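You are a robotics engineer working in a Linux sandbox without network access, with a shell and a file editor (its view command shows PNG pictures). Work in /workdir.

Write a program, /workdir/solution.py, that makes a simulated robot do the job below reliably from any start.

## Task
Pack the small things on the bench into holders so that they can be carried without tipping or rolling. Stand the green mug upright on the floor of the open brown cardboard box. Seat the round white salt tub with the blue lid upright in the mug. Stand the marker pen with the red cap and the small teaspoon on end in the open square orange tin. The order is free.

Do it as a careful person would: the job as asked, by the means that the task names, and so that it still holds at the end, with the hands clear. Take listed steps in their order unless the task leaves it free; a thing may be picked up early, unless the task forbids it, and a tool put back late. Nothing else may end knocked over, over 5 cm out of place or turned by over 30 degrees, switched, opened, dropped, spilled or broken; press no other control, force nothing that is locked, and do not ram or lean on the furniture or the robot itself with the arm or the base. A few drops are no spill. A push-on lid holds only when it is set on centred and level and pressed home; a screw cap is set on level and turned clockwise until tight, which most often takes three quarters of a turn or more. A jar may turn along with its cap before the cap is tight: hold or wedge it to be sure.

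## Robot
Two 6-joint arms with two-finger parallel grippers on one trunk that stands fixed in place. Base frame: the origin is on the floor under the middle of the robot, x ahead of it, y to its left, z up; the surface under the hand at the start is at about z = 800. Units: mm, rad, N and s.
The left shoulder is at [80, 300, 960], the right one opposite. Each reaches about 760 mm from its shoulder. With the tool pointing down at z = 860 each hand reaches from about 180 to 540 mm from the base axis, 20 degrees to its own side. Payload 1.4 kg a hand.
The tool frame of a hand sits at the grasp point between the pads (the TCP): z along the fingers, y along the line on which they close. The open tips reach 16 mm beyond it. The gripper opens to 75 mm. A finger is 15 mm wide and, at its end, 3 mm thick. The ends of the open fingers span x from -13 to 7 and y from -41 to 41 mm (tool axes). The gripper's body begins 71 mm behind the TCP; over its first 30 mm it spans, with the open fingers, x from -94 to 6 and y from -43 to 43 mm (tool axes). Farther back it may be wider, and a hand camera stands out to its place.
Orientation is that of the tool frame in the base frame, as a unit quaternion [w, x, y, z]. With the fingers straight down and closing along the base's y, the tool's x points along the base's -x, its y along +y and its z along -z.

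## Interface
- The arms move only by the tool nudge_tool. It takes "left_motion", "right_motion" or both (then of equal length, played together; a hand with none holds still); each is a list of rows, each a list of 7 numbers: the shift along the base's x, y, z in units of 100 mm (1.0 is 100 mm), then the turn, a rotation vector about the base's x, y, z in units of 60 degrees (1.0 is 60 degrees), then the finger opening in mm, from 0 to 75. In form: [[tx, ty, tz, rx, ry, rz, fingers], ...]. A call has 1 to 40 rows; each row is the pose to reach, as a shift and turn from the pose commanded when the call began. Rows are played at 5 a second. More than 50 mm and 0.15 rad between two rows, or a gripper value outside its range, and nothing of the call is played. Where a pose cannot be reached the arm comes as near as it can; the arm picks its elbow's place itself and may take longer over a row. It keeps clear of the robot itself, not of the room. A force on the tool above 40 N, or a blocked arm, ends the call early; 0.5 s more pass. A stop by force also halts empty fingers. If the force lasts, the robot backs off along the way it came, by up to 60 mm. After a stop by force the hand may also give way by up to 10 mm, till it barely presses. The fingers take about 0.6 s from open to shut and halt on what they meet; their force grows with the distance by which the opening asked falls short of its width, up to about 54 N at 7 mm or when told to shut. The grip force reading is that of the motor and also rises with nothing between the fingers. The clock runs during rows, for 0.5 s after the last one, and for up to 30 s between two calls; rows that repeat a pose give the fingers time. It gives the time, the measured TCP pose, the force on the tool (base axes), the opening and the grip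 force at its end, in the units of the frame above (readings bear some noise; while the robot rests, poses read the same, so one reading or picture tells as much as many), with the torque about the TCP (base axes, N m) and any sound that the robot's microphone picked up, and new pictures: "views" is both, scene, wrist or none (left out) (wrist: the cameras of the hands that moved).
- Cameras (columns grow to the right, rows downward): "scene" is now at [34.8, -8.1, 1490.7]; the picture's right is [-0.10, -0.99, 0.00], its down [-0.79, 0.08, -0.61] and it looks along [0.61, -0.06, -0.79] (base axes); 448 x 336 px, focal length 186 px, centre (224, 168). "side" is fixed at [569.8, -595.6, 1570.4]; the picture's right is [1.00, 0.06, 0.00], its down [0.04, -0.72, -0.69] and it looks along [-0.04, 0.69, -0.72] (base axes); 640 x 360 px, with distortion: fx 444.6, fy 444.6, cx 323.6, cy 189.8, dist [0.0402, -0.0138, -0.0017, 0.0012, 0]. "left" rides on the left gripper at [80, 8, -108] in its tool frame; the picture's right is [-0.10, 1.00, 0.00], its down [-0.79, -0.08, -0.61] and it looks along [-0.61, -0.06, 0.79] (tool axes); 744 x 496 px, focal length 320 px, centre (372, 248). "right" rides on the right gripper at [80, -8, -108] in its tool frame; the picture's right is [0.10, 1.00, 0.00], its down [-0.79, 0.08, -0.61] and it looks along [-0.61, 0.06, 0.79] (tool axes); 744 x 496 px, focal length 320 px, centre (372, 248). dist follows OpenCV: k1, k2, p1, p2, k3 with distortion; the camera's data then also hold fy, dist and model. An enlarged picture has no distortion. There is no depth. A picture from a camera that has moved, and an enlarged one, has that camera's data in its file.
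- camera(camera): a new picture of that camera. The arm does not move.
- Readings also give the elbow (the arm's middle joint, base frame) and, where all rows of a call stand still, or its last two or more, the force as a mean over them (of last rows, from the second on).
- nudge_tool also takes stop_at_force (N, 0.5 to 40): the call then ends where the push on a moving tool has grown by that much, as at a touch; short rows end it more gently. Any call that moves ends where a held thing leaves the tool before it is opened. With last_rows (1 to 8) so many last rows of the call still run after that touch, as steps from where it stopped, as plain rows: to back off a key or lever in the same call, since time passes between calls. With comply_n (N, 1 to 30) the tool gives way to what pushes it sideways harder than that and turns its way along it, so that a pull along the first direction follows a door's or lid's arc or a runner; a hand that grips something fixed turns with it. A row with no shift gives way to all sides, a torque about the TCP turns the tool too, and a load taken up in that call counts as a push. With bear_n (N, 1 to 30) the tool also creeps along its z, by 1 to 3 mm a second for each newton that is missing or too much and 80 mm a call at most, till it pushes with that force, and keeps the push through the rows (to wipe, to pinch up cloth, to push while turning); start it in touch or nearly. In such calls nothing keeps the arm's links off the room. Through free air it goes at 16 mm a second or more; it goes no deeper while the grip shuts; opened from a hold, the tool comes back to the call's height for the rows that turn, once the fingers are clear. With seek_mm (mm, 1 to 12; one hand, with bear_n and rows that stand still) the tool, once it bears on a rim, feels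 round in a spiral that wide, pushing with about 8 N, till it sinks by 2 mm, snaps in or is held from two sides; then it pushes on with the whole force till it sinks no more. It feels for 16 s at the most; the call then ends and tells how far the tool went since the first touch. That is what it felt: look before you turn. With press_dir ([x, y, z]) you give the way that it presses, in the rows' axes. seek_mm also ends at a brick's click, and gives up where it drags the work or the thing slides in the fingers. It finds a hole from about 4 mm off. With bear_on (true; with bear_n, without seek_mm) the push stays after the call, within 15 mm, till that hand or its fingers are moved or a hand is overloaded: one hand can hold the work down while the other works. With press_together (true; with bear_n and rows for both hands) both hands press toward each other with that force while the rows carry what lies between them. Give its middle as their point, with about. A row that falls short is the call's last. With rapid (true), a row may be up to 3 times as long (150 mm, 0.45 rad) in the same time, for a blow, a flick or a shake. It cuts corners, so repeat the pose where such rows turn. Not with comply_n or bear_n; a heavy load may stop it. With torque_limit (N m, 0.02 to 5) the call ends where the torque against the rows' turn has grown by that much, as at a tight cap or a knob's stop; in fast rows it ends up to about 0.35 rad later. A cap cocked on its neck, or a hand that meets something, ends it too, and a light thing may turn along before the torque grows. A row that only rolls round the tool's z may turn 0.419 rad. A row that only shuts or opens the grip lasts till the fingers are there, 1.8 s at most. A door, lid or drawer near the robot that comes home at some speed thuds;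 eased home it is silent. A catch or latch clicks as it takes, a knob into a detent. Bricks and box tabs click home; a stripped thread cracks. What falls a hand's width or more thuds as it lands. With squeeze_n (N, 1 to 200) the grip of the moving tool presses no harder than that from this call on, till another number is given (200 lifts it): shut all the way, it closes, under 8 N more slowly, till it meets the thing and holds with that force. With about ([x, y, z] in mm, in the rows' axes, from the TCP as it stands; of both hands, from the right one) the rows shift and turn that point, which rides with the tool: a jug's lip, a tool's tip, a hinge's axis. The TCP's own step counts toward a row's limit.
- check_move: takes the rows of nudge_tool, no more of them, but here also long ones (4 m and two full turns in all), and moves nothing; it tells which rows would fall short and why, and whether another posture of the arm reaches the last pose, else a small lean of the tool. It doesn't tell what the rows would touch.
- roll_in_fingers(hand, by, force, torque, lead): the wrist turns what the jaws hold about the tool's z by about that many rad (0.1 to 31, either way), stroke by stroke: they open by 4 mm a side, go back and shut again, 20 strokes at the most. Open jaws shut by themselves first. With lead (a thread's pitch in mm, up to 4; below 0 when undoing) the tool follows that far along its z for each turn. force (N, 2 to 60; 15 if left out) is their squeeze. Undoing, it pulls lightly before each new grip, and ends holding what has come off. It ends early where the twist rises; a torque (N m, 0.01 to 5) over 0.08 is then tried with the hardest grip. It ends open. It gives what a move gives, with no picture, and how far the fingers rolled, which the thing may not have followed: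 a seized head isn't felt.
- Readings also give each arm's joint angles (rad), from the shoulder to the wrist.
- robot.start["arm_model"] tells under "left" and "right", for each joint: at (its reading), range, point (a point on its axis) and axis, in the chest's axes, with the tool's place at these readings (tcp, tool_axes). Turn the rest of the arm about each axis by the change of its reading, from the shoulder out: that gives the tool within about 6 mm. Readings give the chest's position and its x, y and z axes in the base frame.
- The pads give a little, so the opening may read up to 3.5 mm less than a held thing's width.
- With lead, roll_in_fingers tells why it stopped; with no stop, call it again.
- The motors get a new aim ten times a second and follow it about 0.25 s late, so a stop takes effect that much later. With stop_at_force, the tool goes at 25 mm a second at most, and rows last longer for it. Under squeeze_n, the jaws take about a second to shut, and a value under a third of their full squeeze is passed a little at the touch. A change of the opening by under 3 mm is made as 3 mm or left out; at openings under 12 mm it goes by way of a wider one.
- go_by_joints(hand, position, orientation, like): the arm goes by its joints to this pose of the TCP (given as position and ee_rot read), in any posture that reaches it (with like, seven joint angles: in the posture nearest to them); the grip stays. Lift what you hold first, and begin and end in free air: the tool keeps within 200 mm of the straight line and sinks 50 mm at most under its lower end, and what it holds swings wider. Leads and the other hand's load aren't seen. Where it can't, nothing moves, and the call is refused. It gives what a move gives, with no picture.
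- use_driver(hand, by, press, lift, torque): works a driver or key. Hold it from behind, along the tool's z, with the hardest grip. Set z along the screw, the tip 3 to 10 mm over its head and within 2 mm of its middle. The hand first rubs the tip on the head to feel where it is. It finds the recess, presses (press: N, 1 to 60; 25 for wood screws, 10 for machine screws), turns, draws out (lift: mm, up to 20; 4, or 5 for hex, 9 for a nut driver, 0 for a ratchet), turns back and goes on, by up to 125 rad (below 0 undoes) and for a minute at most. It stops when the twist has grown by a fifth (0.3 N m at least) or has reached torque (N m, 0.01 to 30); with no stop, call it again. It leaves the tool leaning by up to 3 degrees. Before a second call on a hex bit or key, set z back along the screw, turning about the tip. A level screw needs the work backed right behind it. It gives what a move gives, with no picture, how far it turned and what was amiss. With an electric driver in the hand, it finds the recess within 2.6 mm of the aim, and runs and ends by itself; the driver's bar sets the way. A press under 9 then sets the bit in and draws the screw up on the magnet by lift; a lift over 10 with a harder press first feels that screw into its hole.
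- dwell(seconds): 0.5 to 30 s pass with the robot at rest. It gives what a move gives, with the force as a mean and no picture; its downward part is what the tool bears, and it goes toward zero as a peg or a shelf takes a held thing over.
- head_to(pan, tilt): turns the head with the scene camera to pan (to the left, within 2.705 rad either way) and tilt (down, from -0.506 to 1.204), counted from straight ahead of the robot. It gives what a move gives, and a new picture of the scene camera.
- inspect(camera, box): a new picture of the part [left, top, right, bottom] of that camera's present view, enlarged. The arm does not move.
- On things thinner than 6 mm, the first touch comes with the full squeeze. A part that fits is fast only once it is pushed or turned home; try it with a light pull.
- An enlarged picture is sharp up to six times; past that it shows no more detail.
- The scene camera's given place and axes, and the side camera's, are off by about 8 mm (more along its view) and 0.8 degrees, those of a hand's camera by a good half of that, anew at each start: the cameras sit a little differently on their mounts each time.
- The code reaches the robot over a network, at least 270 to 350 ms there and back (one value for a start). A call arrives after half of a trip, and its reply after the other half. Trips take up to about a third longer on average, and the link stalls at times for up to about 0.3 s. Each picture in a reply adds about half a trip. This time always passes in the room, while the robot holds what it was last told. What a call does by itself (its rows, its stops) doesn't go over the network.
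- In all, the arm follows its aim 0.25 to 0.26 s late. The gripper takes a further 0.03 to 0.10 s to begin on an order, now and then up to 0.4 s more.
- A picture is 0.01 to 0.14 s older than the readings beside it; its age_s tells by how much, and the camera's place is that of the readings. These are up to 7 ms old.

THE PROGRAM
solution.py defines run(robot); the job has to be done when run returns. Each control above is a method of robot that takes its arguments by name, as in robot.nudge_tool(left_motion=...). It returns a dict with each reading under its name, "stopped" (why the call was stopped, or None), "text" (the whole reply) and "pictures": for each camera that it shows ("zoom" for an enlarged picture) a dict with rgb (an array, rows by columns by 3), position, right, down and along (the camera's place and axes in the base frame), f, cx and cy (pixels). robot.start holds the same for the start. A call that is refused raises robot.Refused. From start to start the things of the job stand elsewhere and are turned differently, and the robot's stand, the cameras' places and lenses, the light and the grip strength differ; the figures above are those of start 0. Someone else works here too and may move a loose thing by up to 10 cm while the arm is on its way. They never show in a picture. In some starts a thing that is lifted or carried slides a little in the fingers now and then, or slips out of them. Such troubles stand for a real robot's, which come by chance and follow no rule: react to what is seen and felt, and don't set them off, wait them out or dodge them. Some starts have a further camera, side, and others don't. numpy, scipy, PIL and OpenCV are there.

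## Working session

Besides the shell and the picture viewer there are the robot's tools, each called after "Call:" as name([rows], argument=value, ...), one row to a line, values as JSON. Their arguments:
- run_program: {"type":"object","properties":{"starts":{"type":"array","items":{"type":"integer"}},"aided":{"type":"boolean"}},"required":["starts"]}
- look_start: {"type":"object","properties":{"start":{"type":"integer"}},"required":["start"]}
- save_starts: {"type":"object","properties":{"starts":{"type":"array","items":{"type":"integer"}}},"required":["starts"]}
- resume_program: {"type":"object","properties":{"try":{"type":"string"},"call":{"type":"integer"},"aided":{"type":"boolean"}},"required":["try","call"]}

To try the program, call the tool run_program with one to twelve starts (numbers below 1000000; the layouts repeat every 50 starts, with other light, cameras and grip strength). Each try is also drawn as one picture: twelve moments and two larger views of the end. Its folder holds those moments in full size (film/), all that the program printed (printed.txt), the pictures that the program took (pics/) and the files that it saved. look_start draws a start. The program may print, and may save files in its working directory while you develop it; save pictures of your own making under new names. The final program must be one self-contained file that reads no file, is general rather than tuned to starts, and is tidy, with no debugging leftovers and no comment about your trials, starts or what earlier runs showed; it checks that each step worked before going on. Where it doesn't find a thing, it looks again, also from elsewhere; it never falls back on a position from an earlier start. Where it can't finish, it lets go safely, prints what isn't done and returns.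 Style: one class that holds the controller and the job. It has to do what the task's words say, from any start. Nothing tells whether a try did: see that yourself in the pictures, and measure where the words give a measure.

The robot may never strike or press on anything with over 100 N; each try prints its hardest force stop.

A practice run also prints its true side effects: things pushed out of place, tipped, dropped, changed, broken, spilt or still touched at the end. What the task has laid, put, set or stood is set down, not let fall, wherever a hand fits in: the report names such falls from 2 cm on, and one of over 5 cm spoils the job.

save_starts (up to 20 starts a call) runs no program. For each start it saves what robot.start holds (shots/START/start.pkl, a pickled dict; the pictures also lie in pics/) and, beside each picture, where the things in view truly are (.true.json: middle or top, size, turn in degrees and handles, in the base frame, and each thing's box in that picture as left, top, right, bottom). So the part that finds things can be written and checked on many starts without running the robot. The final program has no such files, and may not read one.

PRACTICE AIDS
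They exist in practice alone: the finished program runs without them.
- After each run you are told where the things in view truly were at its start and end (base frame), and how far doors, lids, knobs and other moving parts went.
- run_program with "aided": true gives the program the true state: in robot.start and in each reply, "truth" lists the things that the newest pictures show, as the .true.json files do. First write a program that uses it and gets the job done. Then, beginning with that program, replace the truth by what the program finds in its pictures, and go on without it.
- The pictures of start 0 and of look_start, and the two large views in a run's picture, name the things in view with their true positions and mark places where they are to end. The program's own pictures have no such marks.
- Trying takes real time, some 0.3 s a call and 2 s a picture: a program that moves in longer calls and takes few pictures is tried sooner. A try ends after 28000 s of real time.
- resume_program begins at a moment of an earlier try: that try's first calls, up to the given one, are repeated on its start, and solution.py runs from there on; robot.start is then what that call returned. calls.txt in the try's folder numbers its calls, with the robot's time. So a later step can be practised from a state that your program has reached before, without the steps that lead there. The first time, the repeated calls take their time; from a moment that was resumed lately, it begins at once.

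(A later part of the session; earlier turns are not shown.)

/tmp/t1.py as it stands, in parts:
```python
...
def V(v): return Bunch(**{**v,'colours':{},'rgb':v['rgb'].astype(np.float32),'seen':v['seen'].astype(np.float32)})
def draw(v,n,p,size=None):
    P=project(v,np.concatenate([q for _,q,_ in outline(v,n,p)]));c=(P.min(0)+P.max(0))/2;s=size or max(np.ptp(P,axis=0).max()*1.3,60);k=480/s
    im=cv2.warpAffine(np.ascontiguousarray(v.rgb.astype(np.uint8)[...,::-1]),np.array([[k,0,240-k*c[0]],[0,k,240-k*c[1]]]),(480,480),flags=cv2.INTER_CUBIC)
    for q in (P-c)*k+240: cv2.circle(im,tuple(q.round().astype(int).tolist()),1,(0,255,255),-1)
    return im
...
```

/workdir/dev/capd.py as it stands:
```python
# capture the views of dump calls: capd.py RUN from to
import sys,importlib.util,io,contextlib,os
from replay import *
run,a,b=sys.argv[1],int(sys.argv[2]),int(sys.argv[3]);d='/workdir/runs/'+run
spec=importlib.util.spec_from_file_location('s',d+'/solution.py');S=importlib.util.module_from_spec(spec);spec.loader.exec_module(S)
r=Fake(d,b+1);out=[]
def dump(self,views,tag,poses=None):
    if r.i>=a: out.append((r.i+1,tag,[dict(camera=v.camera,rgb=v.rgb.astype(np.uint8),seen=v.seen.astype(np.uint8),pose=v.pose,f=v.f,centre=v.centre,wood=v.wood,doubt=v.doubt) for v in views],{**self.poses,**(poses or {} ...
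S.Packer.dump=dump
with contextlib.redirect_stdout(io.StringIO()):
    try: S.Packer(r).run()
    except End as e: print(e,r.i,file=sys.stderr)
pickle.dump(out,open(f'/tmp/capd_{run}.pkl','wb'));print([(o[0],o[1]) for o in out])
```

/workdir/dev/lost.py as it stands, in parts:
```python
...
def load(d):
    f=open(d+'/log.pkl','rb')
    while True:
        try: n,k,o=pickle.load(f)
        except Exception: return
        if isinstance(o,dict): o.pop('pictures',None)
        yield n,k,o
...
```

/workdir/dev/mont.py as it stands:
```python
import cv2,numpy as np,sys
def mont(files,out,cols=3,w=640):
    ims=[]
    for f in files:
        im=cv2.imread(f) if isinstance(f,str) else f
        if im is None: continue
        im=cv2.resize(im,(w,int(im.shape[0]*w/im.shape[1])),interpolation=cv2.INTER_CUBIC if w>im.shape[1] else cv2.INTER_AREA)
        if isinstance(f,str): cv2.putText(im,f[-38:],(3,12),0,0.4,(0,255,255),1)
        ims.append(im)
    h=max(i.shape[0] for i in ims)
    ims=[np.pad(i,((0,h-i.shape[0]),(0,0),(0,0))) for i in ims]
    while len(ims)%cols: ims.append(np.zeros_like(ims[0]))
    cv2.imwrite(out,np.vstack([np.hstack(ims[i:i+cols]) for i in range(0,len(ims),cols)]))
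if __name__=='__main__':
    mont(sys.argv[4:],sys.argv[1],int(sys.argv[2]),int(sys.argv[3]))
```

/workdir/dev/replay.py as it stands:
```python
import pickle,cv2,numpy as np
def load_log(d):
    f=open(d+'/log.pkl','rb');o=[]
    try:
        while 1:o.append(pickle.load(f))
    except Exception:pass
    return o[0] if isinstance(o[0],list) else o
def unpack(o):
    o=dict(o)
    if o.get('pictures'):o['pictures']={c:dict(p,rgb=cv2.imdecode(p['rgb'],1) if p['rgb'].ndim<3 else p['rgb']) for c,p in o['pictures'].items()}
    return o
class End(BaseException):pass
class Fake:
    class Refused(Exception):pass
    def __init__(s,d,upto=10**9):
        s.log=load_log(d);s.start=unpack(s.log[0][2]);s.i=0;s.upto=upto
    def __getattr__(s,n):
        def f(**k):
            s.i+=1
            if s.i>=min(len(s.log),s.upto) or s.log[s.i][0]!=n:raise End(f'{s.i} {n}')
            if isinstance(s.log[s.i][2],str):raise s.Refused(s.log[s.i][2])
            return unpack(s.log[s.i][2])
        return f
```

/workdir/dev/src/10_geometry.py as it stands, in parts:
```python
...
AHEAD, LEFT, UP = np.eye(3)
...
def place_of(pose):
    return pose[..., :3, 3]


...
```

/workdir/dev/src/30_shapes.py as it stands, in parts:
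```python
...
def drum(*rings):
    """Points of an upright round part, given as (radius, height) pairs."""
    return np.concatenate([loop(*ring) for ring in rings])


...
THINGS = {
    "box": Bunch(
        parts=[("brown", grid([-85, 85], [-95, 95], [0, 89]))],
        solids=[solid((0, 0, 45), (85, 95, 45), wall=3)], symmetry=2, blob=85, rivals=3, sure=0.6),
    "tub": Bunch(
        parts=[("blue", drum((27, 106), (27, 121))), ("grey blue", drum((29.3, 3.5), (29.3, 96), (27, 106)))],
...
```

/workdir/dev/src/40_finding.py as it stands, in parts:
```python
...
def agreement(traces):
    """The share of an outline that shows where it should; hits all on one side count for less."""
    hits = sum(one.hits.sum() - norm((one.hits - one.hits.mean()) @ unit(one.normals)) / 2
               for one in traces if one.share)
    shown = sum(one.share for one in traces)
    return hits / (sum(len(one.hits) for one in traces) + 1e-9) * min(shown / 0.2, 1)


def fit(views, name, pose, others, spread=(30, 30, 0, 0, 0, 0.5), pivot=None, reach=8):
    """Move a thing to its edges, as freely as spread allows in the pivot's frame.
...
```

View /tmp/m.jpg

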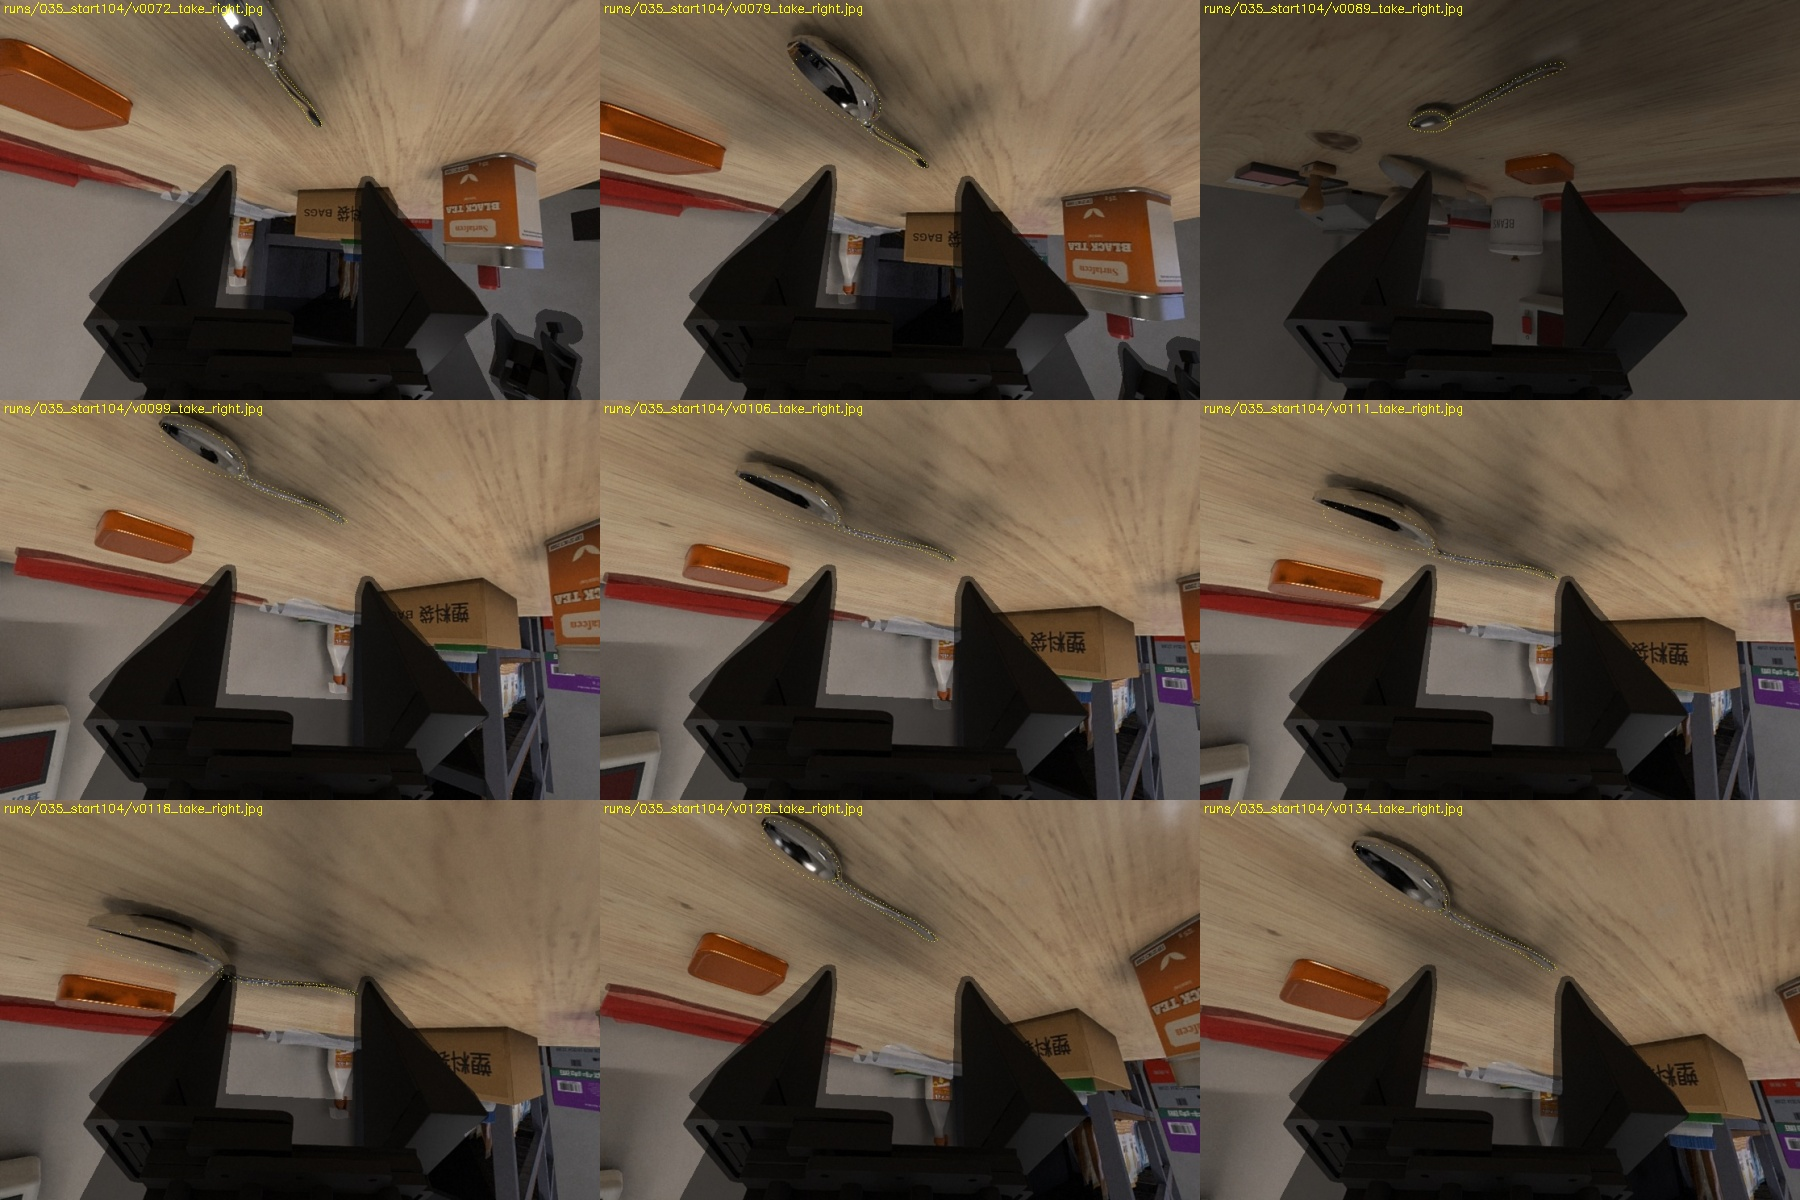

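```bash
cd /workdir/dev && sed -i 's/^    try: S.Packer(r).run()/    try: S.Packer(r).run()/' capd.py && python3 capd.py 035_start104 50 330 && cat > /tmp/t3.py <<'E'
from t1 import *
C={c[0]:c for c in pickle.load(open('/tmp/capd_035_start104.pkl','rb'))}
keys=[k for k in C if k<150 and k!=89 and C[k][1]=='take']
views=[V(v) for k in keys for v in C[k][2]]
for v in views: v.doubt=2
poses=dict(C[99][3]);p=poses.pop('spoon')
def model(z,slope,bz,bx):
    b=drum((21,z),(10,bz))*[1,0.66,1]; b[32:,0]+=bx; b[:,2]+=slope*b[:,0]
    THINGS['spoon'].parts[0]=('grey',b+49*AHEAD)
for z,slope,bz in [(10.5,0,3),(9.5,-0.08,2),(9,-0.12,2),(8,-0.12,2),(8,-0.17,2),(9,-0.17,2),(7,-0.2,1),(8,-0.17,4)]:
    model(z,slope,bz,0)
    m=fit(views,'spoon',p,poses,spread=(20,20,0.5,0,0,0.2),reach=8)
    print(z,slope,bz,place_of(m.pose),round(agreement(m.traces),2),round(m.filled,2),np.array([agreement([t]) for t in m.traces])*10)
model(8.5,-0.15,2,0);m=fit(views,'spoon',p,poses,spread=(20,20,0.5,0,0,0.2),reach=8)
mont([draw(v,'spoon',m.pose) for v in m.views[1:9]],'/tmp/m.jpg',4,480)
E
cd /tmp && python3 t3.py
```

```text
[(70, 'survey'), (72, 'take'), (79, 'take'), (89, 'take'), (99, 'take'), (106, 'take'), (111, 'take'), (118, 'take'), (128, 'take'), (134, 'take'), (142, 'take'), (148, 'take'), (178, 'survey'), (180, 'take'), (189, 'take'), (195, 'take'), (204, 'take'), (212, 'held'), (221, 'held'), (240, 'take'), (246, 'take'), (251, 'take'), (255, 'take'), (260, 'held'), (269, 'held'), (309, 'survey')]
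10.5 0 3 [ 610.2 -199.8  800. ] 0.62 0.54 [5.2 3.3 7.6 6.8 5.9 3.2 8.2 7.9 7.7 5.5]
9.5 -0.08 2 [ 610.6 -199.1  799.9] 0.63 0.55 [5.3 3.1 7.8 7.1 5.8 3.2 8.3 8.  8.  5.7]
9 -0.12 2 [ 610.6 -199.1  799.9] 0.63 0.54 [5.1 2.9 7.9 7.2 5.8 3.2 8.3 8.  8.1 5.8]
8 -0.12 2 [ 610.7 -199.2  799.9] 0.65 0.54 [5.3 3.1 8.2 7.3 5.9 3.2 8.5 8.3 8.3 6. ]
8 -0.17 2 [ 610.8 -198.9  799.9] 0.64 0.53 [5.2 2.9 8.1 7.1 5.9 3.3 8.4 8.2 8.2 6. ]
9 -0.17 2 [ 610.6 -198.9  799.9] 0.62 0.53 [4.9 2.8 7.9 7.1 5.7 3.2 8.2 8.  8.1 5.9]
7 -0.2 1 [ 610.7 -199.2  799.9] 0.63 0.52 [5.4 2.7 8.  6.8 5.8 3.2 8.7 8.4 8.  5.8]
8 -0.17 4 [ 610.8 -198.9  799.9] 0.64 0.54 [5.2 2.9 8.1 7.2 6.  3.3 8.4 8.1 8.2 6. ]331 inspect 331
```

View /tmp/m.jpg

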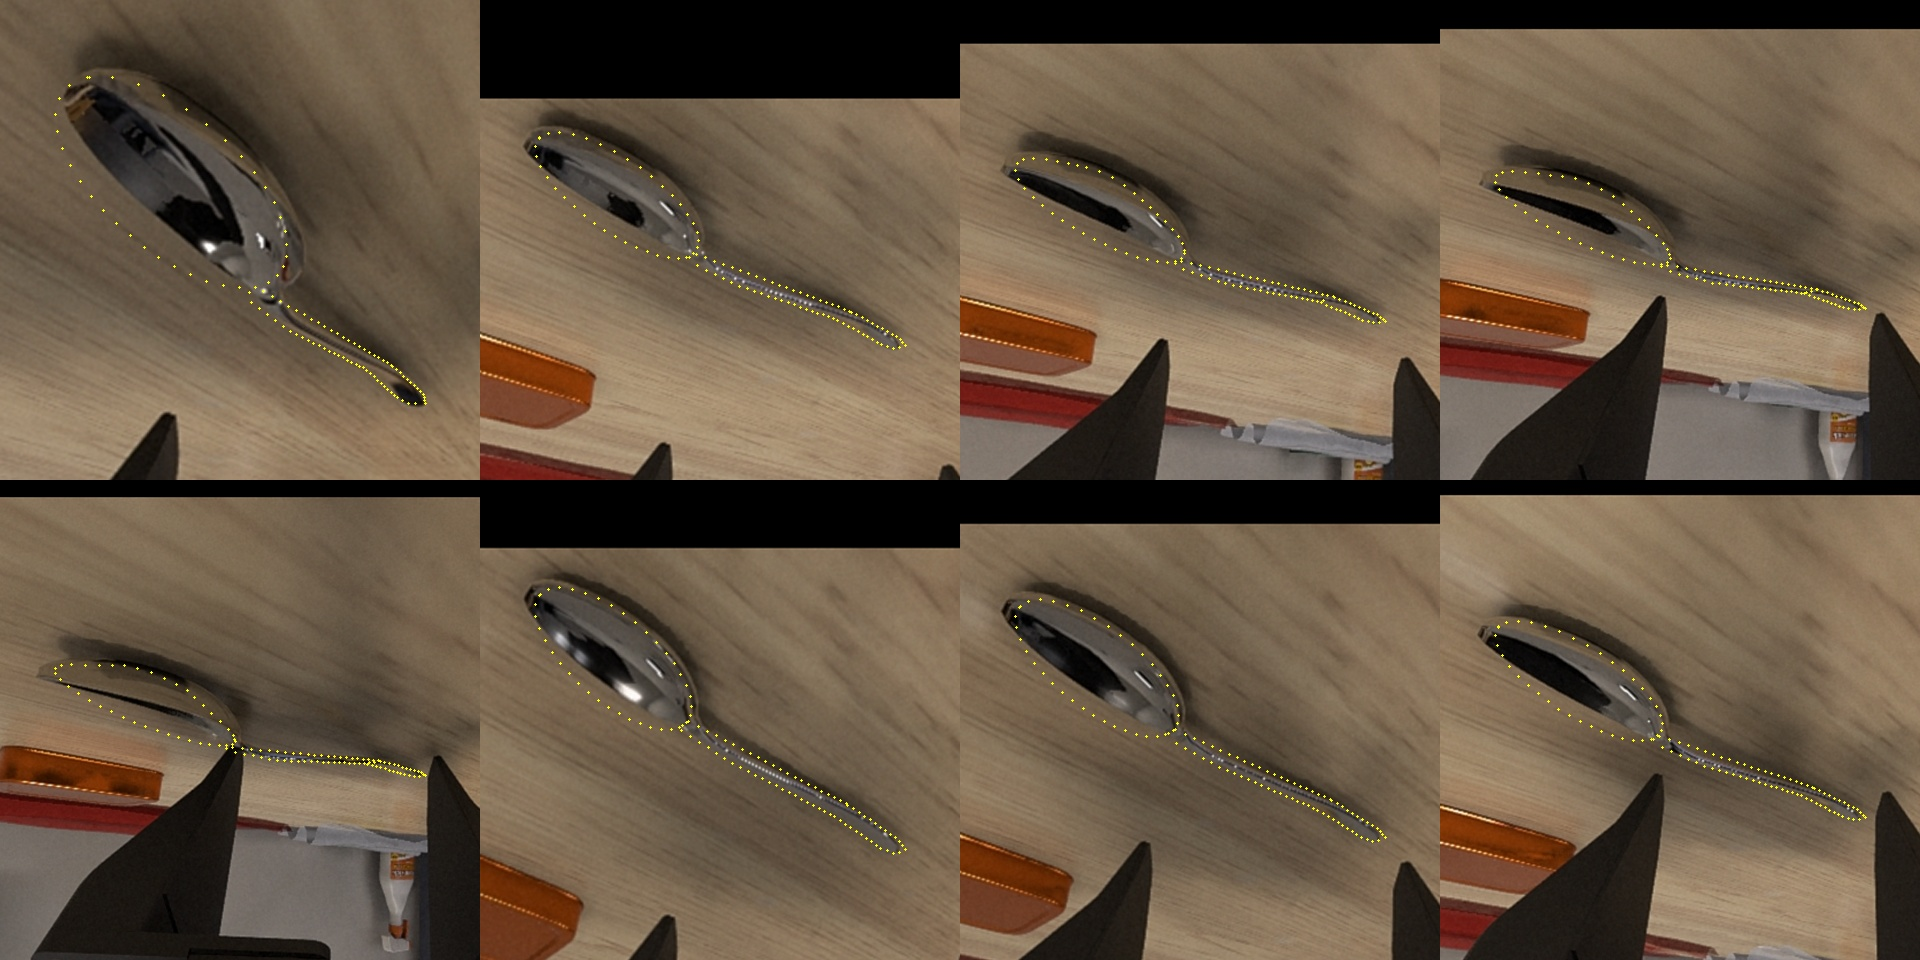

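```bash
cd /workdir/dev && wc -l src/*.py && cat src/30_shapes.py src/40_finding.py
```

```text
  227 src/10_geometry.py
  142 src/20_views.py
  139 src/30_shapes.py
  169 src/40_finding.py
  140 src/50_choices.py
  320 src/60_base.py
   98 src/65_look.py
  111 src/70_plan.py
  218 src/80_job.py
 1564 total
# ------------------------------------------------------------------------------------ shapes

def loop(radius, height, half=(0, 0)):
    """A level circle, or with half a rectangle that has corners of this radius."""
    ring = heading((np.arange(32) + 0.5) * np.pi / 16)
    return ring * radius + np.sign(ring) * (*np.maximum(np.subtract(half, radius), 0), 0) + height * UP


def drum(*rings):
    """Points of an upright round part, given as (radius, height) pairs."""
    return np.concatenate([loop(*ring) for ring in rings])


def rod(*rings):
    """A round part of the lying pen."""
    return apply(frame(9 * UP) @ turn(LEFT, np.pi / 2), drum(*rings))


def solid(centre, half, radius=0.0, wall=None):
    """An upright prism with rounded corners; with wall it is hollow."""
    return Bunch(centre=np.array(centre), half=np.array(half), radius=radius, wall=wall)


def distance_to(body, points):
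    beyond = abs(points - body.centre) - body.half
    x, y, z = beyond[..., 0] + body.radius, beyond[..., 1] + body.radius, beyond[..., 2]

    def outside(a, b):
        return np.sqrt(np.maximum(a, 0) ** 2 + np.maximum(b, 0) ** 2) + np.minimum(np.maximum(a, b), 0)

    level = outside(x, y) - body.radius
    return outside(level if body.wall is None else np.maximum(level, -level - body.wall), z)


BALL = unit(grid(*[[-1, -0.4, 0.4, 1]] * 3))
MUG_HANDLE = np.array([[38, 0, 79], [54, 0, 80], [66, 0, 71], [71, 0, 55], [66, 0, 38],
                       [54, 0, 26], [38, 0, 21]])
SPOON_EDGE = np.array([[-70, 2.5, 2], [-63, 4.4, 2], [-35, 4, 3], [10, 2.2, 12], [29, 2.2, 13]])

THINGS = {
    "box": Bunch(
        parts=[("brown", grid([-85, 85], [-95, 95], [0, 89]))],
        solids=[solid((0, 0, 45), (85, 95, 45), wall=3)], symmetry=2, blob=85, rivals=3, sure=0.6),
    "tub": Bunch(
        parts=[("blue", drum((27, 106), (27, 121))), ("grey blue", drum((29.3, 3.5), (29.3, 96), (27, 106)))],
        solids=[solid((0, 0, 61), (29, 29, 61), 29)], symmetry=72, blob=22, rivals=4, sure=0.6),
    "tin": Bunch(
        parts=[("dark", loop(14, 113, (35.3, 35.3))),
               ("grey orange card", np.concatenate([loop(10, z, (36, 36)) for z in (2, 91)]))],
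        solids=[solid((0, 0, 56.5), (37, 37, 56.5), 10, wall=3)],
        symmetry=4, blob=25, rivals=20, sure=0.52),
    "mug": Bunch(
        parts=[("grey", loop(38.2, 95.4)), ("green", drum((36, 0), (38.4, 5), (38.4, 94))),
               *[("green", np.concatenate(MUG_HANDLE[i:i + 2, None] + BALL * [5.5, 7, 5.5]))
                 for i in range(6)]],
        solids=[solid((0, 0, 47.5), (39, 39, 47.5), 39, wall=4), solid((58, 0, 50), (19, 7, 36))],
        symmetry=1, blob=25, rivals=14, sure=0.55),
    "pen": Bunch(
        parts=[("red", rod((8.9, 21), (8.9, 62), (7, 67.5))), ("grey", rod((8.6, -58), (8.6, 21))),
               ("red", rod((7.5, -66.5), (8.4, -58)))],
        solids=[solid((0, 0, 9), (67.5, 9, 9))], symmetry=1, blob=10, rivals=20, sure=0.63),
    "spoon": Bunch(
        parts=[("grey", drum((21, 10.5), (10, 3)) * [1, 0.66, 1] + 49 * AHEAD),
               *[("grey orange", np.concatenate(SPOON_EDGE[i:i + 3, None] * grid([1], [-1, 1], [1])))
                 for i in (0, 2)]],
        solids=[solid((49, 0, 7), (21, 14.5, 7), 14), solid((-21, 0, 6), (49, 5, 6))],
        symmetry=1, blob=12, rivals=25, sure=0.66),
}


FINGER = np.array([[7, 0, 16], [7, 3, 16], [-5, 0, 16], [7, 0, -70], [3, 29, -60], [-80, 0, -66]])
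FINGERTIPS = np.array([[5.9, -39.5, 14.0], [5.9, 39.5, 14.0]])
PALM = grid([-94, 7], [-50, 50], [-61, -101])
HAND_LIMBS = np.array([[-9, -32, -80], [-9, 32, -80], [-78, -32, -80], [-78, 32, -80],
                       [-44, 0, -95], [-44, 0, -166], [5, 0, -115], [65, 0, -120],
                       [89, -8, -120], [89, 8, -120]])
LIMB_RADII = np.array([18, 18, 34, 12, 22, 34, 42, 45])
HAND_MIDDLE, HAND_RADIUS = np.array([[-15, 0, -100]]), 115
STAND = solid((0, 0, 420), (150, 600, 420))


def corners_of(name, pose):
    return apply(pose, np.concatenate([points for _, points in THINGS[name].parts]))


def bulk_of(name):
    """A lattice of points that fills a thing."""
    points = []
    for body in THINGS[name].solids:
        lattice = body.centre + grid(*(np.linspace(-h, h, int(h / 8) + 2) for h in body.half))
        points.append(lattice[distance_to(body, lattice) < 3])
    return np.concatenate(points)


def distance_to_things(poses, points):
    distance = np.full(points.shape[:-1], np.inf)
    for name, pose in poses.items():
        local = (points - place_of(pose)) @ pose[:3, :3]
        for body in THINGS[name].solids:
            distance = np.minimum(distance, distance_to(body, local))
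    return distance


def fingers_at(opening):
    return [(FINGER + opening / 2 * LEFT) * [1, side, 1] for side in (-1, 1)]


def limbs_of(hand, tool):
    """The ends (..., limb, 2, 3) of the capsules that make up a hand and its arm."""
    arm = solve_arm(hand, tool)
    motor = arm.points[..., 4:5, :] + 62 * arm.axes[..., 4:5, :]
    ends = np.concatenate([apply(tool, HAND_LIMBS), motor, arm.points[..., [4, 3, 2, 2, 1], :]], -2)
    return ends.reshape(ends.shape[:-2] + (-1, 2, 3))


def clearance(hand, tools, opening, obstacles):
    """The room that an arm has at each of these tool poses; fingertips may touch the bench."""
    def spread(first, last, shares):
        return np.concatenate([first + share * (last - first) for share in shares], -2)

    shares = (0, 0.09, 0.2, 0.33, 0.48, 0.65, 0.85)
    fingers = apply(tools, np.vstack([spread(one[:3], one[3:], shares) for one in fingers_at(opening)]))
    limbs = limbs_of(hand, tools)
    balls = spread(limbs[..., :-1, 0, :], limbs[..., :-1, 1, :], (0, 0.33, 0.67, 1))
    room = np.minimum(distance_to_things(obstacles, balls), balls[..., 2] - BENCH)
    return np.min([distance_to_things(obstacles, fingers).min(-1),
                   20 * (fingers[..., 2].min(-1) - BENCH + 2),
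                   np.min(np.minimum(room, distance_to(STAND, balls)) - np.tile(LIMB_RADII[:-1], 4), -1) - 6,
                   distance_to(STAND, apply(tools, HAND_MIDDLE))[..., 0] - HAND_RADIUS,
                   np.min(limbs[..., :5, :, 0] - LIMB_RADII[:5, None], (-1, -2)) - TRUNK], axis=0)


def hide(view, points, margin):
    """Mark what a convex body covers in a picture as not seen."""
    hull = cv2.convexHull(np.clip(project(view, points), -9999, 9999).astype(np.int32))
    cv2.fillConvexPoly(view.seen, hull, 0)
    cv2.polylines(view.seen, [hull], True, 0, 2 * margin)


# ---------------------------------------------------------------------------- finding things

COLOURS = {"wood": (0, 0), "card": (0.075, 0.095), "orange": (0.38, 0.42), "red": (0.62, -0.17),
           "green": (-0.24, 0.13), "blue": (-0.36, -0.56), "grey": (-0.115, -0.19)}
GRADES = {"dark": (0, 0, -1), "brown": (3, 9, -1)}
EDGE = np.array([[1, 2, 3, 4, 0, -4, -3, -2, -1]]) / 10


def colour_at(view, colours, pixels):
    """How dark or brown pixels are against the wood, or how far they have one of the named colours."""
    maps = view.colours
    if not maps:
        known = np.array(list(COLOURS.values()), np.float32)
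        maps["tone"] = np.array([shades(row) - view.wood for row in blur(view.rgb, 0.9)])
        maps["nearest"] = np.array([np.argmax(row[:, :2] @ known.T - dot(known, known) / 2, -1)
                                    for row in maps["tone"]], np.uint8)
    if colours not in maps and colours in GRADES:
        maps[colours] = np.uint8(100 * np.clip(0.4 + maps["tone"] @ np.float32(GRADES[colours]), 0, 2.3))
    elif colours not in maps:
        wanted = np.uint8(100 * np.isin(list(COLOURS), colours.split()))
        maps[colours] = blur(wanted[maps["nearest"]], 0.8)
    return sample(maps[colours], pixels).astype(np.float32) / 100


def outline(view, name, pose):
    """Where colour edges of a thing should show: (colours, points, outward pixel directions)."""
    hulls, edges = [], []
    mirroring = name == "spoon" and abs(pose[2, 2]) < 0.9
    for colours, points in THINGS[name].parts:
        is_mouth, points = np.ptp(points[:, 2]) == 0, apply(pose, points)
        if is_mouth and unit(place_of(view.pose) - points.mean(0)) @ axis_of(pose, 2) < 0.04:
            continue
        pixels = project(view, points)
        order = cv2.convexHull(pixels.astype(np.float32), returnPoints=False)[:, 0]
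        order = np.append(order, order[0])
        normals = unit(np.diff(pixels[order], axis=0))[:, ::-1] * [1, -1]
        hulls.append(Bunch(colours=" ".join(COLOURS) if mirroring else colours, corners=points[order], normals=normals,
                           offsets=dot(normals, pixels[order[1:]]),
                           depth=norm(points.mean(0) - place_of(view.pose))))
    for hull in hulls:
        lengths = np.append(0, np.cumsum(norm(np.diff(hull.corners, axis=0)) + 1e-6))
        at = np.interp(np.arange(0, lengths[-1], 3.0), lengths, np.arange(len(lengths)))
        side = at.astype(int)
        points = hull.corners[side] + np.diff(hull.corners, axis=0)[side] * (at - side)[:, None]
        pixels, normals = project(view, points), hull.normals[side]
        shown = np.ones(len(points), bool)
        for other in hulls:
            alike = other.colours == hull.colours
            if other is not hull and (alike or other.depth < hull.depth):
                probes = pixels + normals * view.f / hull.depth * (1.5 if alike else -3)
                shown &= np.max(probes @ other.normals.T - other.offsets, axis=1) > 0
        if shown.any():
            edges.append((hull.colours, points[shown], normals[shown]))
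    return edges


def trace(view, name, pose, others, reach):
    """Look across a thing's expected outline, up to reach mm each way, for its true edges."""
    edges = outline(view, name, pose)
    colours = np.concatenate([[colours] * len(points) for colours, points, _ in edges])
    points, normals = (np.concatenate([edge[i] for edge in edges]) for i in (1, 2))
    rays = place_of(view.pose) - points
    scale = view.f / np.maximum(-rays @ axis_of(view.pose, 2), 1)
    offsets = np.arange(-reach - 3, reach + 3.1, 0.5)
    pixels = project(view, points)
    lines = pixels[:, None] + (normals * scale[:, None])[:, None] * offsets[:, None]
    profiles = np.zeros(lines.shape[:2], np.float32)
    for kind in set(colours):
        profiles[colours == kind] = colour_at(view, kind, lines[colours == kind])
    seen = cv2.erode(sample(view.seen, lines), np.ones((1, 9))) > 0.99
    within, beyond = (cv2.filter2D(profiles, -1, np.maximum(side * EDGE, 0)) for side in (1, -1))
    contrast = norm(cv2.filter2D(sample(view.colours["tone"], lines), -1, EDGE))
    contrast *= contrast == cv2.dilate(contrast, np.ones((1, 7)))
    steps = (within - beyond) * seen
    faint = np.clip(within * beyond, 0, 1) * 0.6 * contrast / (contrast + 0.08) * seen
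    best = np.argmax(np.maximum(steps, faint) * np.maximum(1 - 0.5 * (offsets / reach) ** 2, 0), 1)
    way = points[:, None] + unit(rays)[:, None] * np.arange(6, 220, 5.0)[:, None]
    middle = len(offsets) // 2
    shown = seen[:, middle] & (distance_to_things(others, way).min(1) > 2)
    found = np.flatnonzero(shown), best[shown]
    return Bunch(points=apply(inverse(pose), points[shown]), targets=lines[found],
                 normals=(normals / scale[:, None])[shown], share=shown.mean(),
                 sharpness=np.clip(2 * np.maximum(steps, faint)[found] - 0.3, 0, 1),
                 hits=np.clip(2 * steps[shown, middle - 4:middle + 5].max(1, initial=0) - 0.3, 0, 1),
                 filled=np.minimum(within[shown, middle - 2], 1))


def evidence_of(traces):
    """The count of outline points that show where they should, less that of the others."""
    return sum(np.sum(2 * one.hits - 1) for one in traces)


def agreement(traces):
    """The share of an outline that shows where it should; hits all on one side count for less."""
    hits = sum(one.hits.sum() - norm((one.hits - one.hits.mean()) @ unit(one.normals)) / 2
               for one in traces if one.share)
    shown = sum(one.share for one in traces)
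    return hits / (sum(len(one.hits) for one in traces) + 1e-9) * min(shown / 0.2, 1)


def fit(views, name, pose, others, spread=(30, 30, 0, 0, 0, 0.5), pivot=None, reach=8):
    """Move a thing to its edges, as freely as spread allows in the pivot's frame.

    Each picture may shift by its doubt as well.  The score, from 0 to 1, tells how well the
    pictures agree with the outline, and shown how much of the outline they can see at all.
    Whether the thing is present is a milder test, which also counts the colour inside.
    """
    pivot = frame(place_of(pose)) if pivot is None else pivot
    local, state = inverse(pivot) @ pose, np.zeros(6 + 2 * len(views))
    give = [view.doubt * view.f / norm(place_of(pose - view.pose)) for view in views]

    def unpack(values):
        moved = [Bunch(**{**vars(view), "centre": view.centre + size * shift})
                 for view, size, shift in zip(views, give, values[6:].reshape(-1, 2))]
        return pivot @ nudged(frame(), values[:6] * spread) @ local, moved

    def misfit(step):
        guess, moved = unpack(state + step)
        return np.concatenate([dot(project(view, apply(guess, one.points)) - one.targets, one.normals)
                               for view, one in zip(moved, traces)])

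    for limit in (reach, reach, reach / 2 + 1, 4, 3, 3):
        pose, moved = unpack(state)
        traces = [trace(view, name, pose, others, limit) for view in moved]
        sharpness = np.concatenate([one.sharpness for one in traces])
        value, slopes = slopes_of(misfit, np.full(len(state), 1e-3))
        step = 0 * state
        for _ in range(4):
            weighted = slopes.T * sharpness / (1 + (3 * (value + slopes @ step) / limit) ** 2) / 20
            step = np.linalg.solve(weighted @ slopes + np.eye(len(state)), -weighted @ value - state)
        state = state + step
    filled = np.concatenate([one.filled for one in traces])
    best = max(agreement([one]) * min(one.share / 0.5, 1) for one in traces)
    score = (agreement(traces) + max(agreement(traces), best)) / 2
    return Bunch(pose=pose, views=moved, evidence=evidence_of(traces), score=score,
                 traces=traces, filled=filled.sum() / (len(filled) + 1e-9),  #DBG
                 shown=sum(one.share for one in traces),
                 present=score + filled.sum() / (len(filled) + 1e-9) > 0.8)


def search(view, name, rest):
    """Likely poses, by one picture, of a thing that rests in the given way anywhere on the bench."""
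    thing, guesses = THINGS[name], []
    colours, key = thing.parts[1 if name == "mug" and rest[2, 2] < 0.9 else 0]
    middle = apply(rest, key).mean(0)
    spots = map_points()[::3, ::3] + (middle[2] - BENCH) * UP
    plan = colour_at(view, colours, project(view, spots)) * sample(view.seen, project(view, spots))
    blobs = blur(plan, thing.blob / 5) - blur(plan, thing.blob / 2)
    peaks = (blobs == cv2.dilate(blobs, np.ones((7, 7)))) & (blobs > 0.1)
    wobble = grid(*[np.linspace(-0.4, 0.4, 5) * thing.blob] * 2, [0])
    yaws = turn(UP, np.arange(0, 360 / thing.symmetry if rest[2, 2] > 0.9 else 360, 5) * DEG)

    def contrast(pose):
        gap, steps = 0.2 * thing.blob * view.f / norm(place_of(pose - view.pose)), []
        for kind, points, normals in outline(view, name, pose):
            pixels = project(view, points + wobble[:, None])
            steps.append(colour_at(view, kind, pixels - gap * normals)
                         - colour_at(view, kind, pixels + gap * normals))
        return np.clip(np.concatenate(steps, axis=1), 0, 1).mean(1)

    for spot in spots[peaks][np.argsort(-blobs[peaks])[:thing.rivals]]:
        poses = frame(spot) @ yaws @ shifted(rest, -middle)
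        table = np.array([contrast(pose) for pose in poses])
        scores, poses = table.max(1), shifted(poses, wobble[table.argmax(1)])
        best = (scores >= np.roll(scores, 1)) & (scores >= np.roll(scores, -1)) & (scores > 0.2)
        guesses += zip(scores[best], poses[best])
    return [pose for _, pose in sorted(guesses, key=lambda guess: -guess[0])[:4]]
```

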